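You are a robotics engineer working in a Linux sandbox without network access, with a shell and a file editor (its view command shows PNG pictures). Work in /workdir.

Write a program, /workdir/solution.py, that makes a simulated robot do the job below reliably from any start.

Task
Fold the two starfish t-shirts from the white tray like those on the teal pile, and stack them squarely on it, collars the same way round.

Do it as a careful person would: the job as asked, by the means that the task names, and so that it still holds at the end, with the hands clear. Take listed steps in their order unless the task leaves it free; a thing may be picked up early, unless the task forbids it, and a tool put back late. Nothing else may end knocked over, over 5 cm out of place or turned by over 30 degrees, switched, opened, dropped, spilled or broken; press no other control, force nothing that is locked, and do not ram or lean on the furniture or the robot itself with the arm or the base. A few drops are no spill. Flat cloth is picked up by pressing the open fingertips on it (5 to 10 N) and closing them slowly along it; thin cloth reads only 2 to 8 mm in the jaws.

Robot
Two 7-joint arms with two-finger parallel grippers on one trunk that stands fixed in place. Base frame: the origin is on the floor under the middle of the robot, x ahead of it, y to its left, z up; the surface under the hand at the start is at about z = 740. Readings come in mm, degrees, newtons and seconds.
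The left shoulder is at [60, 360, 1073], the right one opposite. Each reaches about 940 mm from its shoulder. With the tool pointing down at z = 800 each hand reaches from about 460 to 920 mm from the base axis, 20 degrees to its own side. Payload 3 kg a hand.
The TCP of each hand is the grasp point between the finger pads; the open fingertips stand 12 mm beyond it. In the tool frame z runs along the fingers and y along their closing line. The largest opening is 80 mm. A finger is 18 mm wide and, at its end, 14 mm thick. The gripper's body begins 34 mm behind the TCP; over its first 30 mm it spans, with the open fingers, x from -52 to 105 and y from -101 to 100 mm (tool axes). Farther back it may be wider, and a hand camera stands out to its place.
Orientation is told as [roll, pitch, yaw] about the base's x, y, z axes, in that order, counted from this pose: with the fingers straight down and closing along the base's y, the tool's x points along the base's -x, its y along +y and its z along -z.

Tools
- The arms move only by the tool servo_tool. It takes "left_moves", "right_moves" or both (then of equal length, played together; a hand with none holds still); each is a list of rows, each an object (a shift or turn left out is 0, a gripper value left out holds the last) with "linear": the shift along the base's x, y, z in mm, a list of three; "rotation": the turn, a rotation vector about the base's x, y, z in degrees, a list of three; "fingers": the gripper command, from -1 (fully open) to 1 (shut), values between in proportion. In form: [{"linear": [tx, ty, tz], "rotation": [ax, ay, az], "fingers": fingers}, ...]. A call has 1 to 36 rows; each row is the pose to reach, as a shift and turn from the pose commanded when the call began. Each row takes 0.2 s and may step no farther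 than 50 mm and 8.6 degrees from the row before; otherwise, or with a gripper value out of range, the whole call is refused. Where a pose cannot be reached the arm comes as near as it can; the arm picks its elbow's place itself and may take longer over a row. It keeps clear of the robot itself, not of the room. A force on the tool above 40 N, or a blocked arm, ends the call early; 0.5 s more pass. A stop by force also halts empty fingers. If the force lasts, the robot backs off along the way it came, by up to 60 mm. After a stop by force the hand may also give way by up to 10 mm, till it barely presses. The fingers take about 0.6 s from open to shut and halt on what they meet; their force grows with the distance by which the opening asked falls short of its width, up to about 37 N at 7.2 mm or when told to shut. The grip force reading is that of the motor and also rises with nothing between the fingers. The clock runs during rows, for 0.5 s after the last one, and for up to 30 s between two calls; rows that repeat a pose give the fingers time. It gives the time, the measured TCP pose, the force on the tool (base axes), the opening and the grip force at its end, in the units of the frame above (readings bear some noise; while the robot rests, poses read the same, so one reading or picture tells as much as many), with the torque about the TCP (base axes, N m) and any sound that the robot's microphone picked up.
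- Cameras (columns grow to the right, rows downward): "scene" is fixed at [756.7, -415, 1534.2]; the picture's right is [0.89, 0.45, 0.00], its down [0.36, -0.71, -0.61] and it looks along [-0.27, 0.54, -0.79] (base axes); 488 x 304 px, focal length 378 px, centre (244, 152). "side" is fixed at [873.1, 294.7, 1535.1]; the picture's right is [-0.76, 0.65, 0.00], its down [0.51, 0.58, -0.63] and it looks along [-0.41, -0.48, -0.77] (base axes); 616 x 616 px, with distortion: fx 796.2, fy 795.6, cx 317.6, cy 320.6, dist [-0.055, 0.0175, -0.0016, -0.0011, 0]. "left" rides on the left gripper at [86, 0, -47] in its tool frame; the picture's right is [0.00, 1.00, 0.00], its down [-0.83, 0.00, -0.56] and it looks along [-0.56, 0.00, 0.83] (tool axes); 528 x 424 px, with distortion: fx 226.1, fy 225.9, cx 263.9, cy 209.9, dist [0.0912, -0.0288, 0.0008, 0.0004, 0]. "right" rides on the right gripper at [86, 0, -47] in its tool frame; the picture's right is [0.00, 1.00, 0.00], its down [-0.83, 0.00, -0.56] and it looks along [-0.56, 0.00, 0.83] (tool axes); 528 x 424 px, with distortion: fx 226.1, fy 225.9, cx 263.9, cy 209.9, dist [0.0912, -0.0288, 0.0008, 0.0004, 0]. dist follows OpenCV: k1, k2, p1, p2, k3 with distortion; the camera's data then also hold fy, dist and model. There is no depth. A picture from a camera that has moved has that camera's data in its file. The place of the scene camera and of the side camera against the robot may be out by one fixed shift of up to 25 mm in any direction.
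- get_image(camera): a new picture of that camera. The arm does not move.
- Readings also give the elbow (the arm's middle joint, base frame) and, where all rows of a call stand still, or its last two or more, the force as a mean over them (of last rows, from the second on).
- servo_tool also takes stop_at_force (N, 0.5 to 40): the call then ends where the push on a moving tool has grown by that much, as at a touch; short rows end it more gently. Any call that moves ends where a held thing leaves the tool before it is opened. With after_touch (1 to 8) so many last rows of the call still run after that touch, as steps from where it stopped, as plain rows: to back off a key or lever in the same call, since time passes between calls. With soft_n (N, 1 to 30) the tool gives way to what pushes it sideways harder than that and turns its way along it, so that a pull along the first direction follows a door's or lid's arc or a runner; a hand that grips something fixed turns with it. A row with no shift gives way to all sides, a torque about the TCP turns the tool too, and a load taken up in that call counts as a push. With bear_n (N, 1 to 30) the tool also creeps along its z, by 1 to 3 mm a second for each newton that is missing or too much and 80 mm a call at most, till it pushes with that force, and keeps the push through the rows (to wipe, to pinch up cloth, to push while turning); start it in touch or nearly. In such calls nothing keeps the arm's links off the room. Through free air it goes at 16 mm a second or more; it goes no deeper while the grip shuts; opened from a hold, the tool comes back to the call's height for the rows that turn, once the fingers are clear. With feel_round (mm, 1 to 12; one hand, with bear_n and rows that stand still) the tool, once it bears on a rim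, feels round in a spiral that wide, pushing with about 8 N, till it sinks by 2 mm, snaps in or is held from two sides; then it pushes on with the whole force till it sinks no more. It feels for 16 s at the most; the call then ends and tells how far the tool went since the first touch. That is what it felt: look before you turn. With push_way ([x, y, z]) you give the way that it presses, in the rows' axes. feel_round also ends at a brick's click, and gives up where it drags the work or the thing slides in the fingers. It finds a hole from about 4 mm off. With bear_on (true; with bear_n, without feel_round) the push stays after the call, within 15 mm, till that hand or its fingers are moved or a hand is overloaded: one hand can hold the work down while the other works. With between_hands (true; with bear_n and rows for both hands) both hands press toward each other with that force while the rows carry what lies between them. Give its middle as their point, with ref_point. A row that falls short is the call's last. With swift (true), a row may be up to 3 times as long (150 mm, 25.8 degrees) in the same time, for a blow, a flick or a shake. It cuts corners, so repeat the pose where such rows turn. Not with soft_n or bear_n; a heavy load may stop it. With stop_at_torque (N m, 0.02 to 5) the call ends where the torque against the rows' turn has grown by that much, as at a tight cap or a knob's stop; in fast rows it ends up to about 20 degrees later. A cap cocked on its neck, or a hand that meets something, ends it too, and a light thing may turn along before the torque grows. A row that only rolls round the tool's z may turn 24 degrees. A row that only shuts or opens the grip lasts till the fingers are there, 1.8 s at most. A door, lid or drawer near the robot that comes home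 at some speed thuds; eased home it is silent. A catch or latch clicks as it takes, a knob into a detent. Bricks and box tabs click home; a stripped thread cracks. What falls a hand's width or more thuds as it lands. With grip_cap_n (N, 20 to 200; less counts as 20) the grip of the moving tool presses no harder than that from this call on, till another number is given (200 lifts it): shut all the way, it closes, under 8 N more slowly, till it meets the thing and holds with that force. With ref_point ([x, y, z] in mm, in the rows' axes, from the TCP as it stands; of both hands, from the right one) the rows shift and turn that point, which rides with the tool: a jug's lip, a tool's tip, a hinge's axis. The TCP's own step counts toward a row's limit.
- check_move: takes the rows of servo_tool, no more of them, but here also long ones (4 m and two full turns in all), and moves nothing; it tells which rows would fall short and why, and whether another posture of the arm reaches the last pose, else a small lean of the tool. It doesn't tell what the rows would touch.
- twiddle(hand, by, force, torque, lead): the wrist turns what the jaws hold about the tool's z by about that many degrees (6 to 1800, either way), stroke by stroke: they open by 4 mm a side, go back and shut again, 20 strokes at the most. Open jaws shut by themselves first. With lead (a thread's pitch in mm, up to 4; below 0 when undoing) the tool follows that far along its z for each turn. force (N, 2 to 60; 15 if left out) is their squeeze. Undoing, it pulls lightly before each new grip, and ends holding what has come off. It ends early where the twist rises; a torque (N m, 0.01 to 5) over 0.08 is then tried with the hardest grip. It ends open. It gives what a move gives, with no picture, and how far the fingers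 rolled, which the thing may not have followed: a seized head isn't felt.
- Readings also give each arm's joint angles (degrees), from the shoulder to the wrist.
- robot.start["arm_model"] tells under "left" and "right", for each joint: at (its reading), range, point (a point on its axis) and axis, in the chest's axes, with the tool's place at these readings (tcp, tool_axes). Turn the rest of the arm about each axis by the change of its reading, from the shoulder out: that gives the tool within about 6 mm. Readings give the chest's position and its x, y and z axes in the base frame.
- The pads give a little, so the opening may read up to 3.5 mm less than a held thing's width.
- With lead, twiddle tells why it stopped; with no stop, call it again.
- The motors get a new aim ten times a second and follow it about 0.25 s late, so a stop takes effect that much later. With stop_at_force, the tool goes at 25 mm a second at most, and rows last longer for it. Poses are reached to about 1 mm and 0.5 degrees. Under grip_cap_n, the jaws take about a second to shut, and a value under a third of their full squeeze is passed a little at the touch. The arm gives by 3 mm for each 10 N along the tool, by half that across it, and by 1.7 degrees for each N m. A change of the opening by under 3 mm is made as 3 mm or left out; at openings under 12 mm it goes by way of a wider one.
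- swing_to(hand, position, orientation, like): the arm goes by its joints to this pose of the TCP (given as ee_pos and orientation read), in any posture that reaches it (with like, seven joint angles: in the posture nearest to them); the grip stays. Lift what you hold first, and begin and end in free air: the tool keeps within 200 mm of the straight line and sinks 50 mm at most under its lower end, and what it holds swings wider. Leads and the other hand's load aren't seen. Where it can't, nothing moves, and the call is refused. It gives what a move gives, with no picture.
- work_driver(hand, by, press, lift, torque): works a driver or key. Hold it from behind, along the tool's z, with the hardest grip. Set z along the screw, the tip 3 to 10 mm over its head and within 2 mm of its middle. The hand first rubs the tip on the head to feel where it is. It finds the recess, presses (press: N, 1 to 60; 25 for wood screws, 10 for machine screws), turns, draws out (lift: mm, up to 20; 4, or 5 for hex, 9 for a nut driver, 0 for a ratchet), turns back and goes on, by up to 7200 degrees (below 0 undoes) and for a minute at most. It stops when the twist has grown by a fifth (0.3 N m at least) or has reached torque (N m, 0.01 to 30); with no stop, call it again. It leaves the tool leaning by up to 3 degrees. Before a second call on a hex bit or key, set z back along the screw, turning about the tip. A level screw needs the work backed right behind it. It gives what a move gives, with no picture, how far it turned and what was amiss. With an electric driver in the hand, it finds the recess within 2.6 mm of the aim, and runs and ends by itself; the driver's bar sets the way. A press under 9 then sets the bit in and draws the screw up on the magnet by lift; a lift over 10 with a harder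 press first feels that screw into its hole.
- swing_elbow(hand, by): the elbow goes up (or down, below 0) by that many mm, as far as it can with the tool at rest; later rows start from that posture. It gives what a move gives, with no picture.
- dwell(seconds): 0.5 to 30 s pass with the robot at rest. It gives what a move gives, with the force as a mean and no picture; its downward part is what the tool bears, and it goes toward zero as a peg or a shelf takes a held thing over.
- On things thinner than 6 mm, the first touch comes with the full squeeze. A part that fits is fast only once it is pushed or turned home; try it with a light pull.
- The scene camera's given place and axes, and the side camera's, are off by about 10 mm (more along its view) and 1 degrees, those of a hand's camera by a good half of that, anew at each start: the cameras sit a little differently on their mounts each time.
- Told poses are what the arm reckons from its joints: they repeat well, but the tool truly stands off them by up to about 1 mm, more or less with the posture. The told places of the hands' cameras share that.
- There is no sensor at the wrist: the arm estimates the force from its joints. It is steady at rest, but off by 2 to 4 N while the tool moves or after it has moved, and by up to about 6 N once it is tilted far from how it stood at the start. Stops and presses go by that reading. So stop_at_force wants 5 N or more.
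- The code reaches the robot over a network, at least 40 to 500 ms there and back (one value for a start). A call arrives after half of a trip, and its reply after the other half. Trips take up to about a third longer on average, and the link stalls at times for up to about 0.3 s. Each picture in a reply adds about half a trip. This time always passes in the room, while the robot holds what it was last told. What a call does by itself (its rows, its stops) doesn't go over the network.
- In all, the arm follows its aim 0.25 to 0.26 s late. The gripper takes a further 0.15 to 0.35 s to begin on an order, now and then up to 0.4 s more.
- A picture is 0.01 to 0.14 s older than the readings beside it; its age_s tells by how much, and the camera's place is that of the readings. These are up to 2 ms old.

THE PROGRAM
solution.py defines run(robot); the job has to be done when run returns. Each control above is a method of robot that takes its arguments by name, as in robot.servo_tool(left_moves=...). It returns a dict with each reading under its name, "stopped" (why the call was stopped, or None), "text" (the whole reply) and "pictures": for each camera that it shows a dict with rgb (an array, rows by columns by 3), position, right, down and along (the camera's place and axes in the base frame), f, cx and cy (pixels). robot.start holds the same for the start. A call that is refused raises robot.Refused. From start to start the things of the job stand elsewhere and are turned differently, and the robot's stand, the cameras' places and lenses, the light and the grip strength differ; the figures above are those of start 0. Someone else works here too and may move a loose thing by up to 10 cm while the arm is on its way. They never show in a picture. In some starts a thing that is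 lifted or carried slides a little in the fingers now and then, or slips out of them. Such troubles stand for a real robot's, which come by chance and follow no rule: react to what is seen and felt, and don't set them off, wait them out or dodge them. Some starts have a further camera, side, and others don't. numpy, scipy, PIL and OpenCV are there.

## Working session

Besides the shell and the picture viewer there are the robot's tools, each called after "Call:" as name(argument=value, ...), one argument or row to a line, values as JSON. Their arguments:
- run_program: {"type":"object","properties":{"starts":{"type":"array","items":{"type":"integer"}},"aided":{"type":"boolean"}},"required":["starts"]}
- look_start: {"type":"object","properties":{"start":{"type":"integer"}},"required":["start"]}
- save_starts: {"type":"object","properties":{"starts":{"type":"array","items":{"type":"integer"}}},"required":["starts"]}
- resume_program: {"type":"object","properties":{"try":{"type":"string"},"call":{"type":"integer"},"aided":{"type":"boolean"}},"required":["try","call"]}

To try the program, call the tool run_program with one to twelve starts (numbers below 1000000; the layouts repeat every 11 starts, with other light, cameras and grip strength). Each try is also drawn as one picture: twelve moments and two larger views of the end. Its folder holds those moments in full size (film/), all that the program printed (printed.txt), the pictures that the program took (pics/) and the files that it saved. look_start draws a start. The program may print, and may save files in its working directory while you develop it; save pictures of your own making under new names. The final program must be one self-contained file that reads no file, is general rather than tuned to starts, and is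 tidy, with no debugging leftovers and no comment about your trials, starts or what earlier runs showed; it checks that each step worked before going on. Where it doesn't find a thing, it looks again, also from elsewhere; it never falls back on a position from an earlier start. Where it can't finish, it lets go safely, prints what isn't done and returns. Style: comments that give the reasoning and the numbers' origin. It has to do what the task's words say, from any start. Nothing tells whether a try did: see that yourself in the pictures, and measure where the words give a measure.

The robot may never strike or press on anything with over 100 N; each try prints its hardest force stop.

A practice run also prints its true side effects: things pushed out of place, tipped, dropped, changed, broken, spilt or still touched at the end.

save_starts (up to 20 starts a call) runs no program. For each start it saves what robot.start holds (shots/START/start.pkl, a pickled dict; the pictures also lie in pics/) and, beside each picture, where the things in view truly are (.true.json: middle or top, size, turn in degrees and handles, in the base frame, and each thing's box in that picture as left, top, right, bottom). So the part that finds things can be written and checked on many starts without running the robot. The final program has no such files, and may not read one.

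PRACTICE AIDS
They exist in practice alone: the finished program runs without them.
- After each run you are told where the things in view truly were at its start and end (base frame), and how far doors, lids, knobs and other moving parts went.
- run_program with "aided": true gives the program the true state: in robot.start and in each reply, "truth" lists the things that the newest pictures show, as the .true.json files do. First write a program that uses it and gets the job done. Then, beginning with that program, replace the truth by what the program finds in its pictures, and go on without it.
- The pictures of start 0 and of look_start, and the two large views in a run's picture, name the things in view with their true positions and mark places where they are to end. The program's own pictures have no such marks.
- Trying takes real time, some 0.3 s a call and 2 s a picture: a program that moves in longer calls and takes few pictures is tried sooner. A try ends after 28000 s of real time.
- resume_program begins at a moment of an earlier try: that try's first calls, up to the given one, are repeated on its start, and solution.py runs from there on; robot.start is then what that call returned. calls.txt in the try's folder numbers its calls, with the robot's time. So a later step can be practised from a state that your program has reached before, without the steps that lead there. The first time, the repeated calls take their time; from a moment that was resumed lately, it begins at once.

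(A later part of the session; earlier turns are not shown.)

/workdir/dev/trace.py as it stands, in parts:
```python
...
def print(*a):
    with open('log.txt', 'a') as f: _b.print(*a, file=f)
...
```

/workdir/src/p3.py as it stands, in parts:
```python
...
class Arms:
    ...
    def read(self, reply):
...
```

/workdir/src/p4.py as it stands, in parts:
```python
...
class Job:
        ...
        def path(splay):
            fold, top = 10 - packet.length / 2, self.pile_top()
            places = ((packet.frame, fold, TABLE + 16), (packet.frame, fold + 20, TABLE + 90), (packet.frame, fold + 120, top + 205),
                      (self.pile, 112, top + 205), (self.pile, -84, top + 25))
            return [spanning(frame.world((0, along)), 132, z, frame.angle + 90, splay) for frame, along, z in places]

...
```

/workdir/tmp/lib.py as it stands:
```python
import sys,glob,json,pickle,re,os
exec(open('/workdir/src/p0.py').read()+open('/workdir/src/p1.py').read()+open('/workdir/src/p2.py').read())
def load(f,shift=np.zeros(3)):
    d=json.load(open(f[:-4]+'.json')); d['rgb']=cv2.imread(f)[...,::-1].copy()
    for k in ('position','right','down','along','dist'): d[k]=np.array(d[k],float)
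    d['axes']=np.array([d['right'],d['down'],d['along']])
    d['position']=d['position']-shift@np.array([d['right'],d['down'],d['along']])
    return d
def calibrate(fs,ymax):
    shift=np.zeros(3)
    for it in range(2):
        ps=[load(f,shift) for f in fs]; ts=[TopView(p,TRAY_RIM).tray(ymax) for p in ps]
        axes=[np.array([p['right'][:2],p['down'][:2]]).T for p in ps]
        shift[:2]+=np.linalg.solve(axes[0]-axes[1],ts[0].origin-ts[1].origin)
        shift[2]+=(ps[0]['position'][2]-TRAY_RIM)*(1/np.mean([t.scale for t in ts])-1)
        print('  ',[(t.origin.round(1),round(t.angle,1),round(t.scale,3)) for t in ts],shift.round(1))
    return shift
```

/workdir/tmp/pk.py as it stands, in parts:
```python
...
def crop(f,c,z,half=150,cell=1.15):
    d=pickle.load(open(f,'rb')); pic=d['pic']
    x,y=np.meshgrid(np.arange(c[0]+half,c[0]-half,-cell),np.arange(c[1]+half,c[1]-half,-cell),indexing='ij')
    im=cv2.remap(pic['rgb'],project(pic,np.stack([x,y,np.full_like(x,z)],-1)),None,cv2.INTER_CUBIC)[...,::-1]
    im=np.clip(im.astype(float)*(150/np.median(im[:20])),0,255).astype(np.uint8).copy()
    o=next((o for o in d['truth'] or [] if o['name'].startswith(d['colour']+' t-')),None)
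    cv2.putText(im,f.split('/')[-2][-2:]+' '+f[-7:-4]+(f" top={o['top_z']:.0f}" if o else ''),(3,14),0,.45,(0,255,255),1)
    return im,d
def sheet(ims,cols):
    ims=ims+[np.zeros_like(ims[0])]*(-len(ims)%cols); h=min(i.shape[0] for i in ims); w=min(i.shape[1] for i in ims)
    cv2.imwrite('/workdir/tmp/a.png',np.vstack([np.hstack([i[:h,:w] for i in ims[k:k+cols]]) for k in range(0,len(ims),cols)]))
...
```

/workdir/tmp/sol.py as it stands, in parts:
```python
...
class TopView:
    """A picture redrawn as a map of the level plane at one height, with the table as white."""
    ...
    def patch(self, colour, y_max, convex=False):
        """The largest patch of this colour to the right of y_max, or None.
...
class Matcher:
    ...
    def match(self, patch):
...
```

```bash
cd /workdir; python3 - <<'E'
import glob,re
fs=[]
for lf in sorted(glob.glob('runs/023_start*/log.txt')):
    half=False
    for l in open(lf):
        m=re.match(r'  VIEW (\d+) (\w+)',l)
        if m: v=int(m[1])
        if 'fold_over' in l or 'fold_in_half' in l: half=True
        if 'PACKET' in l and half:
            print(lf[5:16],v,l.strip()); half=False; fs.append(lf.replace('log.txt','v%03d.pkl'%v))
open('tmp/fs.txt','w').write(' '.join(fs))
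E
cat tmp/pk.py | head -30; grep -h "BODY False" runs/023*/log.txt
```

```text
023_start38 38 PACKET at [ 456. -842.] ang=-4.5 171x185 fill=0.945 over=1 printed=True
023_start38 61 PACKET at [ 460. -842.] ang=-4.0 167x187 fill=0.973 over=2 printed=True
023_start40 13 PACKET at [ 443. -860.] ang=22.7 171x186 fill=0.942 over=1 printed=True
023_start40 29 PACKET at [ 594. -206.] ang=-0.9 168x243 fill=0.975 over=0 printed=False
023_start40 44 PACKET at [ 444. -866.] ang=20.4 170x186 fill=0.961 over=2 printed=True
023_start41 15 PACKET at [ 434. -958.] ang=9.1 172x186 fill=0.940 over=0 printed=True
023_start41 38 PACKET at [ 442. -964.] ang=7.9 166x195 fill=0.944 over=3 printed=True
023_start42 14 PACKET at [ 451. -731.] ang=23.1 170x185 fill=0.944 over=2 printed=True
023_start42 47 PACKET at [ 463. -728.] ang=31.8 170x185 fill=0.905 over=6 printed=True
023_start43 13 PACKET at [ 618. -176.] ang=1.2 168x214 fill=0.968 over=0 printed=False
023_start43 31 PACKET at [ 464. -891.] ang=16.6 172x185 fill=0.942 over=1 printed=True
023_start43 46 PACKET at [ 472. -890.] ang=24.1 177x194 fill=0.896 over=7 printed=True
023_start44 12 PACKET at [ 480. -885.] ang=16.0 172x186 fill=0.943 over=1 printed=True
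023_start45 22 PACKET at [ 413. -931.] ang=17.5 173x188 fill=0.941 over=0 printed=True
023_start46 12 PACKET at [ 407. -977.] ang=5.6 173x186 fill=0.945 over=0 printed=True
023_start47 14 PACKET at [ 586. -238.] ang=-5.4 169x263 fill=0.959 over=2 printed=False
023_start47 25 PACKET at [ 442. -950.] ang=-33.4 171x185 fill=0.941 over=1 printed=True
023_start47 44 PACKET at [ 568. -272.] ang=-8.5 280x274 fill=0.946 over=23 printed=False
023_start47 52 PACKET at [ 451. -958.] ang=-35.7 169x190 fill=0.946 over=-1 printed=True
023_start48 14 PACKET at [ 473. -778.] ang=-14.8 171x185 fill=0.946 over=1 printed=True
023_start49 41 PACKET at [ 456. -842.] ang=-4.1 171x186 fill=0.948 over=1 printed=True
import sys,re,glob,pickle
exec(open('/workdir/tmp/lib.py').read())
def crop(f,c,z,half=150,cell=1.15):
    d=pickle.load(open(f,'rb')); pic=d['pic']
    x,y=np.meshgrid(np.arange(c[0]+half,c[0]-half,-cell),np.arange(c[1]+half,c[1]-half,-cell),indexing='ij')
    im=cv2.remap(pic['rgb'],project(pic,np.stack([x,y,np.full_like(x,z)],-1)),None,cv2.INTER_CUBIC)[...,::-1]
    im=np.clip(im.astype(float)*(150/np.median(im[:20])),0,255).astype(np.uint8).copy()
    o=next((o for o in d['truth'] or [] if o['name'].startswith(d['colour']+' t-')),None)
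    cv2.putText(im,f.split('/')[-2][-2:]+' '+f[-7:-4]+(f" top={o['top_z']:.0f}" if o else ''),(3,14),0,.45,(0,255,255),1)
    return im,d
def sheet(ims,cols):
    ims=ims+[np.zeros_like(ims[0])]*(-len(ims)%cols); h=min(i.shape[0] for i in ims); w=min(i.shape[1] for i in ims)
    cv2.imwrite('/workdir/tmp/a.png',np.vstack([np.hstack([i[:h,:w] for i in ims[k:k+cols]]) for k in range(0,len(ims),cols)]))
if __name__=='__main__':
    ims=[]
    for lf in sorted(glob.glob(f'runs/{sys.argv[1]}_*/log.txt')):
        L=open(lf).read().split('\n'); last=None; want=False
        for i,l in enumerate(L):
            m=re.match(r'  VIEW (\d+) (\w+) .* at \[(.*?)\]',l)
            if m:
                last=(lf[:-7]+f'v{int(m[1]):03d}.pkl',np.array(m[3].split(),float))
                if want and m[2]!='teal':
                    ims.append(crop(*last,pickle.load(open(last[0],'rb'))['plane'])[0]); want=False
            if 'draw_onto_pile' in l and 'n=' in l and not want and 'put_down' not in l and last and last[1][1]>-500:
                ims.append(crop(*last,756)[0]); want=True
    sheet(ims,7+1)
  BODY False [ 343. -214.] -2.2 [[-91, -90, -94, -94, -94, -96, -96], [73, 75, 77, 77, 73, 65, 57]] top 381
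```

```bash
cd /workdir; python3 - <<'E'
import glob,re
fs=[]
for lf in sorted(glob.glob('runs/023_start*/log.txt')):
    half=False
    for l in open(lf):
        m=re.match(r'  VIEW (\d+) (\w+)',l)
        if m: v=int(m[1]); col=m[2]
        if 'fold_over' in l or 'fold_in_half' in l: half=True
        if 'PACKET' in l and half and col!='teal':
            print(lf[5:16],v,l.strip()); half=False; fs.append(lf.replace('log.txt','v%03d.pkl'%v))
open('tmp/fs.txt','w').write(' '.join(fs))
E
python3 - <<'E'
import sys; sys.path.insert(0,'/workdir/tmp')
src=open('/workdir/tmp/pk.py').read().split("if __name__")[0]; exec(src)
ims=[]
for f in open('/workdir/tmp/fs.txt').read().split():
    d=pickle.load(open(f,'rb')); p=TopView(d['pic'],756).patch(d['colour'],*d['args'])
    ims.append(crop(f,p.middle,756)[0])
sheet(ims,7)
E
for s in 43 47; do grep -n -B7 -A3 "^Setback" runs/023_start$s/log.txt | cut -c1-200 | head -14; done
```

```text
023_start38 39 PACKET at [ 439. -202.] ang=179.3 172x172 fill=0.992 over=0 printed=True
023_start38 61 PACKET at [ 460. -842.] ang=-4.0 167x187 fill=0.973 over=2 printed=True
023_start40 14 PACKET at [ 427. -204.] ang=-179.0 168x191 fill=0.964 over=1 printed=True
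023_start40 29 PACKET at [ 594. -206.] ang=-0.9 168x243 fill=0.975 over=0 printed=False
023_start40 44 PACKET at [ 444. -866.] ang=20.4 170x186 fill=0.961 over=2 printed=True
023_start41 16 PACKET at [ 436. -221.] ang=-179.3 172x185 fill=0.964 over=-1 printed=True
023_start41 38 PACKET at [ 442. -964.] ang=7.9 166x195 fill=0.944 over=3 printed=True
023_start42 15 PACKET at [ 435. -107.] ang=178.3 176x174 fill=0.976 over=0 printed=True
023_start42 47 PACKET at [ 463. -728.] ang=31.8 170x185 fill=0.905 over=6 printed=True
023_start43 13 PACKET at [ 618. -176.] ang=1.2 168x214 fill=0.968 over=0 printed=False
023_start43 32 PACKET at [ 422. -175.] ang=178.3 184x174 fill=0.955 over=-0 printed=True
023_start43 46 PACKET at [ 472. -890.] ang=24.1 177x194 fill=0.896 over=7 printed=True
023_start44 13 PACKET at [ 425. -207.] ang=-179.3 178x178 fill=0.952 over=1 printed=True
023_start45 23 PACKET at [ 434. -161.] ang=178.1 190x191 fill=0.931 over=-0 printed=True
023_start46 13 PACKET at [ 433. -224.] ang=-178.2 176x175 fill=0.978 over=1 printed=True
023_start47 14 PACKET at [ 586. -238.] ang=-5.4 169x263 fill=0.959 over=2 printed=False
023_start47 26 PACKET at [ 428. -214.] ang=-177.5 173x170 fill=0.966 over=2 printed=True
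023_start47 44 PACKET at [ 568. -272.] ang=-8.5 280x274 fill=0.946 over=23 printed=False
023_start47 52 PACKET at [ 451. -958.] ang=-35.7 169x190 fill=0.946 over=-1 printed=True
023_start48 15 PACKET at [ 434. -127.] ang=170.0 180x168 fill=0.968 over=0 printed=True
023_start49 42 PACKET at [ 423. -187.] ang=173.6 186x192 fill=0.932 over=4 printed=True
116-  BODY True [ 334. -176.] -0.6 [[-80, -78, -81, -83, -84, -88, -89], [76, 80, 81, 83, 82, 78, 77]] top 384
117-  CAN True 57 
118-103 fold_over/pinch_and_follow   n= 5 t=210.0 dt=3.2 real=3 |l [688, -121, 836] F=[0, 0, 0] g=37.4 |r [691, -246, 836] F=[0, 0, 0] g=38.1
119-104 _pi/pinch                    n= 2 t=211.2 dt=1.2 real=5 |l [688, -121, 768] F=[0, -1, 0] g=37.4 |r [692, -250, 767] F=[0, -1, 1] g=38.1
120-105 _pi/pinch                    n= 7 t=213.6 dt=2.4 real=36 |l [689, -125, 758] F=[-1, 0, 8] g=4.2 |r [693, -245, 758] F=[0, -1, 5] g=1.4
121-106 fold_over/pinch_and_follow   n=12 t=215.1 dt=1.5 real=21 |l [642, -119, 819] F=[1, -1, 1] g=4.2 |r [645, -249, 822] F=[1, -1, -2] g=0.0
122-     >> ['stopped in row 4 (right hand): the held thing left the tool; the commanded pose is now the measured one']
123:Setback: stopped in row 4 (right hand): the held thing left the tool; the commanded pose is now the measured one
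124-107 do/let_go                    n= 1 t=216.3 dt=1.2 real=10 |l [642, -119, 819] F=[1, -1, 1] g=40.2 |r [645, -249, 822] F=[1, 1, -2] g=39.9
125-108 do/let_go                    n= 3 t=217.5 dt=1.2 real=2 |l [643, -120, 909] F=[1, -2, 0] g=40.2 |r [645, -250, 910] F=[1, 1, -2] g=39.9
126-109 fold_and_stack/find          n= 6 t=220.3 dt=2.8 real=3 |l [411, 164, 976] F=[0, -2, 1] g=40.2 |r [772, -246, 1144] F=[1, 1, -1] g=80.1
116-101 _pi/pinch                    n= 5 t=207.0 dt=6.4 real=52 |l [351, -340, 755] F=[-1, 1, 8] g=4.0 |r [601, -422, 756] F=[0, 0, 7] g=3.6
117-102 fold_over/pinch_and_follow   n= 8 t=210.0 dt=3.0 real=27 |l [352, -266, 761] F=[0, 0, 1] g=4.0 |r [607, -223, 763] F=[-3, -3, 4] g=3.3
118-103 fold_over/put_down           n= 1 t=211.2 dt=1.2 real=14 |l [352, -266, 760] F=[0, 0, 0] g=29.8 |r [607, -223, 763] F=[-2, 1, 3] g=30.1
119-104 fold_over/put_down           n= 3 t=212.4 dt=1.2 real=14 |l [353, -251, 846] F=[0, 0, -1] g=30.0 |r [607, -209, 846] F=[-2, -1, 0] g=30.3
120-105 fold/find                    n= 4 t=214.7 dt=2.3 real=7 |l [409, 115, 975] F=[-1, 0, 0] g=30.0 |r [572, -214, 1144] F=[0, -1, -2] g=80.0
121-  VIEW 12 blue area=61 at [ 524. -233.] cut=False open=0.51 top=784.0
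122-  BODY False [ 343. -214.] -2.2 [[-91, -90, -94, -94, -94, -96, -96], [73, 75, 77, 77, 73, 65, 57]] top 381
123:Setback: a side isn't folded straight
124-107 do/let_go                    n= 1 t=217.1 dt=2.4 real=2 |l [410, 116, 976] F=[0, 0, -1] g=40.0 |r [573, -214, 1145] F=[2, 0, -1] g=40.0
125-108 do/let_go                    n= 1 t=217.9 dt=0.8 real=1 |l [410, 116, 976] F=[0, 0, -1] g=40.0 |r [573, -214, 1145] F=[2, 0, -1] g=40.0
126-109 fold_and_stack/find          n= 2 t=219.9 dt=2.0 real=3 |l [410, 116, 975] F=[0, 0, 0] g=40.0 |r [772, -293, 1144] F=[-1, 0, -1] g=80.0
--
280-  T teal [432.0, -941.0, 770.0] -125.0
281-  VIEW 30 blue area=31 at [ 452. -957.] cut=False open=0.26 top=818.0
```

View /workdir/tmp/a.png

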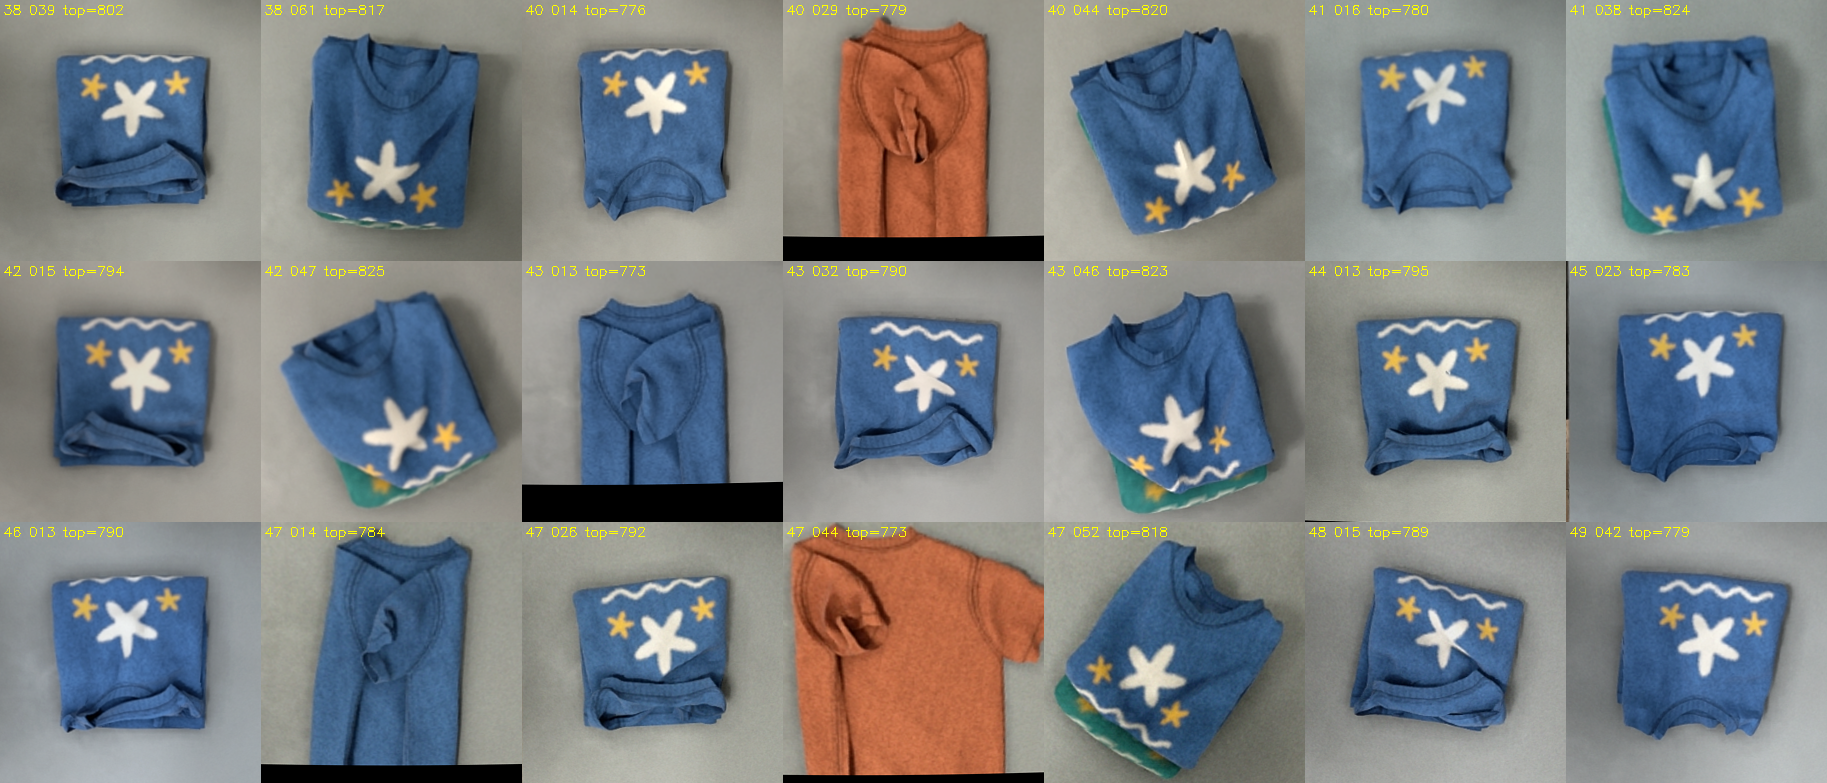

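```bash
cd /workdir; ls; wc -l src/*.py; cat dev/build.sh; cat src/p0.py src/p1.py
```

```text
__pycache__
dev
pics
runs
shots
solution.py
src
start0
tmp
   67 src/p0.py
  186 src/p1.py
  140 src/p2.py
  248 src/p3.py
  531 src/p4.py
 1172 total
#!/bin/bash
cd /workdir; cat src/p0.py src/p1.py src/p2.py src/p3.py src/p4.py "$@" > solution.py; python3 -m py_compile solution.py && wc -l solution.py
"""Fold the two starfish T-shirts and stack them on the teal pile.

Plan: the tray stands where both arms reach, so it is slid aside and put back last.
Each shirt is shaken out, laid face down by its shoulders, folded at both sides and
then collar over hem. Only the right arm reaches the pile, and a packet that hangs
from one pinch creases, so the packet is drawn over the table and up onto the pile.

Lengths are in mm and angles in degrees, in the base frame.
"""
from contextlib import suppress

import cv2
import numpy as np
from scipy import ndimage
from scipy.interpolate import CubicHermiteSpline
from scipy.optimize import minimize
from scipy.spatial.distance import cdist
from scipy.spatial.transform import Rotation

TABLE = 740.0
HANDS = ("left", "right")


class Setback(Exception):
    """A step didn't work; looking again and redoing it may help."""


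class Stuck(Exception):
    """Redoing the step won't help."""


def unit(v):
    v = np.asarray(v, float)
    return v / max(np.linalg.norm(v), 1e-9)


def way(angle):
    """The level unit vector with this heading."""
    return np.array([np.cos(np.radians(angle)), np.sin(np.radians(angle))])


def heading(v):
    return float(np.degrees(np.arctan2(v[1], v[0])))


def wrap(angle, period=360.0):
    return (angle + period / 2) % period - period / 2


def distance(a, b):
    return float(np.linalg.norm(np.asarray(a, float) - b))


class Frame:
    """A frame on the table: coordinates are (across, to the left; along, the heading)."""

    def __init__(self, origin, angle, scale=1.0):
        self.origin, self.angle, self.scale = np.array(origin, float), wrap(angle), scale
        self.left, self.along = way(angle + 90), way(angle)

    def world(self, points):
        return self.origin + self.scale * np.asarray(points, float) @ np.array([self.left, self.along])

    def local(self, points):
        return (np.asarray(points, float) - self.origin) @ np.array([self.left, self.along]).T / self.scale


# ---------------------------------------------------------------- seeing

CELL = 2.0  # mm per cell of a top view: about one pixel of a hand camera 450 mm up
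CORNER, EXTENT = np.array([200.0, -1400.0]), np.array([840.0, 1900.0])  # both tables
TRAY_SIZE, TRAY_RIM = np.array([185.0, 356.0]), TABLE + 45  # between the middles of its walls


def project(picture, points):
    """Pixels of base-frame points (OpenCV's lens model); far outside if not in view."""
    x, y, depth = np.moveaxis((points - picture["position"]) @ picture["axes"].T, -1, 0)
    x, y = x / np.maximum(depth, 1e-3), y / np.maximum(depth, 1e-3)
    k1, k2, p1, p2, k3 = picture.get("dist", np.zeros(5))
    r2 = np.minimum(x * x + y * y, 2.6)  # beyond the picture's corners the polynomial turns back
    gain = 1 + k1 * r2 + k2 * r2 ** 2 + k3 * r2 ** 3
    u = x * gain + 2 * p1 * x * y + p2 * (r2 + 2 * x * x)
    v = y * gain + p1 * (r2 + 2 * y * y) + 2 * p2 * x * y
    pixels = [picture["f"] * u + picture["cx"], picture.get("fy", picture["f"]) * v + picture["cy"]]
    return np.clip(np.stack(pixels, -1), -1e4, 1e4).astype(np.float32)


def disc(radius):
    size = 2 * round(radius / CELL) + 1
    return cv2.getStructuringElement(cv2.MORPH_ELLIPSE, (size, size))


class TopView:
    """A picture redrawn as a map of the level plane at one height, with the table as white."""

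    def __init__(self, picture, height):
        x, y = np.meshgrid(*[np.arange(c, c + e, CELL) for c, e in zip(CORNER, EXTENT)], indexing="ij")
        self.y = y
        pixels = project(picture, np.stack([x, y, np.full_like(x, height)], -1))
        rows, columns = picture["rgb"].shape[:2]
        self.seen = ((pixels > 2) & (pixels < [columns - 3, rows - 3])).all(-1)
        # The offset keeps the colour ratios of dark, grainy pixels near grey.
        rgb = cv2.remap(picture["rgb"], pixels, None, cv2.INTER_LINEAR).astype(np.float32) + 4
        grey = self.seen & (rgb.max(-1) < 1.25 * rgb.min(-1)) & (rgb.min(-1) > 50)
        self.rgb = rgb / (np.median(rgb[grey], axis=0) if grey.any() else 128.0)

    def mask(self, colour):
        """Each threshold lies about midway between the thing's ratio and its nearest rival's."""
        r, g, b = np.moveaxis(self.rgb, -1, 0)
        return self.seen & {
            "blue": (b > 1.45 * r) & (b > 1.2 * g) & (b > 0.2),
            "orange": (r > 1.6 * g) & (r > 2 * b) & (r > 0.3),
            "teal": (g > 1.4 * r) & (g > 0.92 * b) & (g > 0.2),
            "wood": (r > 1.25 * b) & (r < 1.45 * g) & (r > 0.6),
        }[colour]

    def patch(self, colour, y_max, convex=False):
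        """The largest patch of this colour to the right of y_max, or None.

        A folded shirt is taken as convex, since its print reaches to its very edge.
        """
        dyed = self.mask(colour) & (self.y < y_max)
        whole = cv2.morphologyEx(ndimage.median_filter(dyed.astype(np.uint8), 3), cv2.MORPH_CLOSE, disc(6))
        labels, count = ndimage.label(ndimage.binary_fill_holes(whole))
        sizes = np.bincount(labels.ravel(), minlength=2)[1:]
        if sizes.max() * CELL ** 2 < 4000:  # a fifth of a crumpled shirt
            return None
        mask = (labels == 1 + sizes.argmax()).astype(np.uint8)
        if convex:
            cv2.fillConvexPoly(mask, cv2.convexHull(cv2.findNonZero(mask)), 1)
        inner, mask = cv2.erode(mask, disc(12 if convex else 4)) > 0, mask > 0
        # Unlike table that shows through a hole, the white and yellow print is bright in green.
        printed = inner & ~dyed & (self.rgb[..., 1] > 1.4 * np.median(self.rgb[..., 1][mask]))
        return Patch(mask, printed, cut_off=(ndimage.binary_dilation(mask, iterations=2) & ~self.seen).any())

    def table_edge(self):
        """The y at which the grey table ends and the wooden one begins, or None."""
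        band = slice(*((np.array([400, 750]) - CORNER[0]) / CELL).astype(int))
        wooden = np.flatnonzero(self.mask("wood")[band].mean(0) > 0.5)
        return self.y[0, wooden[0]] - 15 if len(wooden) > 10 else None  # a 15 mm gap parts them

    def tray(self, y_max):
        """The tray's frame or None, from its rim: a thin bright line in a view of the rim's height."""
        light = np.log(self.rgb.min(-1))
        ridge = np.clip(cv2.GaussianBlur(light, (0, 0), 0.8) - cv2.GaussianBlur(light, (0, 0), 3), 0, 0.1)
        cloth = cv2.dilate((self.mask("blue") | self.mask("orange")).astype(np.uint8), disc(8)) > 0
        ridge *= ndimage.binary_erosion(self.seen, iterations=8) & (self.y < y_max) & ~cloth & ~self.mask("wood")
        corners = np.array([(1, 1), (-1, 1), (-1, -1), (1, -1), (1, 1)]) * TRAY_SIZE / 2
        rim = np.array([np.linspace(a, b, 60)[5:-5] for a, b in zip(corners, corners[1:])])
        coarse = cv2.resize(cv2.dilate(ridge, disc(2)), None, fx=0.5, fy=0.5, interpolation=cv2.INTER_AREA)
        guesses = []
        for angle in range(-90, 90, 2):
            stencil = np.zeros((111, 111), np.float32)
            i, j = np.rint(Frame((0, 0), angle).world(rim) / (2 * CELL) + 55).astype(int).reshape(-1, 2).T
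            np.add.at(stencil, (i, j), 1)
            score = cv2.filter2D(coarse, -1, stencil, borderType=cv2.BORDER_CONSTANT)
            cell = np.array(np.unravel_index(score.argmax(), score.shape))
            guesses.append((score.max(), *(CORNER + (2 * cell + 0.5) * CELL), angle))
        smooth = cv2.GaussianBlur(ridge, (0, 0), 1)

        def sides(x):
            cells = (Frame(x[:2], x[2], x[3] / 100).world(rim) - CORNER) / CELL
            return ndimage.map_coordinates(smooth, np.moveaxis(cells, -1, 0), order=1).mean(-1)

        x, y, angle = max(guesses)[1:]
        fits = [climb(lambda x: sides(x).sum(), (*Frame((x, y), angle).world((0, along)), angle, percent), (3, 3, 1, 1))
                for along in (-7, 0, 7) for percent in (98, 102)]
        best = max(fits, key=lambda x: sides(x).sum())
        if np.sort(sides(best))[1] < 0.02:  # any long edge scores on one side; only the tray does on three
            return None
        return Frame(best[:2], wrap(best[2] + 45, 180) - 45, best[3] / 100)  # it is only ever turned to the right


def climb(score, start, steps):
    """The nearest maximum of a score."""
    start = np.array(start, float)
    simplex = np.vstack([start, start + np.diag(steps)])
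    options = dict(initial_simplex=simplex, xatol=0.3, fatol=1e-3, maxfev=300)
    return minimize(lambda x: -score(x), start, method="Nelder-Mead", options=options).x


class Patch:
    """A garment's silhouette on the table."""

    def __init__(self, mask, printed, cut_off):
        self.cut_off = cut_off
        self.points = CORNER + CELL * np.argwhere(mask)
        self.print_points = CORNER + CELL * np.argwhere(printed)
        self.middle = self.points.mean(0)
        self.area = len(self.points) * CELL ** 2
        inside, outside = (cv2.distanceTransform(m.astype(np.uint8), cv2.DIST_L2, 5) for m in (mask, ~mask))
        self._depth = CELL * np.where(mask, inside - 0.5, 0.5 - outside)

    def depth(self, points):
        """How far inside the outline points lie; negative outside."""
        cells = (np.asarray(points, float) - CORNER) / CELL
        flat = ndimage.map_coordinates(self._depth, cells.reshape(-1, 2).T, order=1, mode="nearest")
        return flat.reshape(cells.shape[:-1])

    def inset(self, point, depth):
        """The point that lies so deep inside and nearest to the given one."""
        deep = self.points[np.abs(self.depth(self.points) - depth) < CELL]
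        if len(deep) == 0:
            return self.middle
        return deep[np.linalg.norm(deep - point, axis=1).argmin()]

    def tip(self, direction, around=None):
        """A pinch at the end that sticks out farthest this way: its place and its way inward."""
        points = self.points
        if around is not None:
            points = points[np.linalg.norm(points - self.inset(around, 10), axis=1) < 50]
        reach = points @ direction
        end = points[reach > reach.max() - 5].mean(0)
        near = self.points[np.linalg.norm(self.points - end, axis=1) < 50]
        inward = unit(near.mean(0) - end)
        return self.inset(end + 18 * inward, 13), inward

    def sides(self, frame, places):
        """The right and the left side, across this frame, at each of these places along it."""
        x, y = frame.local(self.points).T
        bands = [x[np.abs(y - place) < 5] for place in places]
        return np.array([(band.min(), band.max()) if len(band) else (0, 0) for band in bands])

    def ends(self, frame, places):
        """The near and the far end, along this frame, at each of these places across it."""
        return -self.sides(Frame(frame.origin, frame.angle + 90), places)[:, ::-1]

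    def midline(self, frame, places):
        """The frame, moved to the line midway between the two sides: they need not be parallel."""
        slope, offset = np.polyfit(places, self.sides(frame, places).mean(1), 1)
        return Frame(frame.world((offset, 0)), frame.angle + np.degrees(np.arctan(slope)))


class Packet:
    """A folded shirt, print up. Its frame is at its middle and heads toward the collar."""

    def __init__(self, patch):
        # The starfish lies toward the folded edge, which tells the collar's end of the box.
        self.printed = len(patch.print_points) * CELL ** 2 > 1000
        toward_collar = heading(patch.middle - patch.print_points.mean(0)) if self.printed else 0.0
        box_angle = cv2.minAreaRect(patch.points.astype(np.float32))[2]
        frame = Frame(patch.middle, toward_collar + wrap(box_angle - toward_collar, 90))
        cuts = np.linspace(*np.percentile(frame.local(patch.points)[:, 1], [12, 75]), 9)
        frame = patch.midline(frame, cuts)
        x, y = frame.local(patch.points).T
        fold = np.median(patch.ends(frame, np.linspace(-0.3, 0.3, 7) * np.ptp(x))[:, 0])
        collar = np.percentile(y, 99.7)
        self.frame = Frame(frame.world((0, (fold + collar) / 2)), frame.angle)
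        self.width, self.length = np.median(np.ptp(patch.sides(frame, cuts), axis=1)) + CELL, collar - fold + CELL
        self.fill = patch.area / (self.width * self.length)
        self.overhang = np.abs(x).max() - self.width / 2
```

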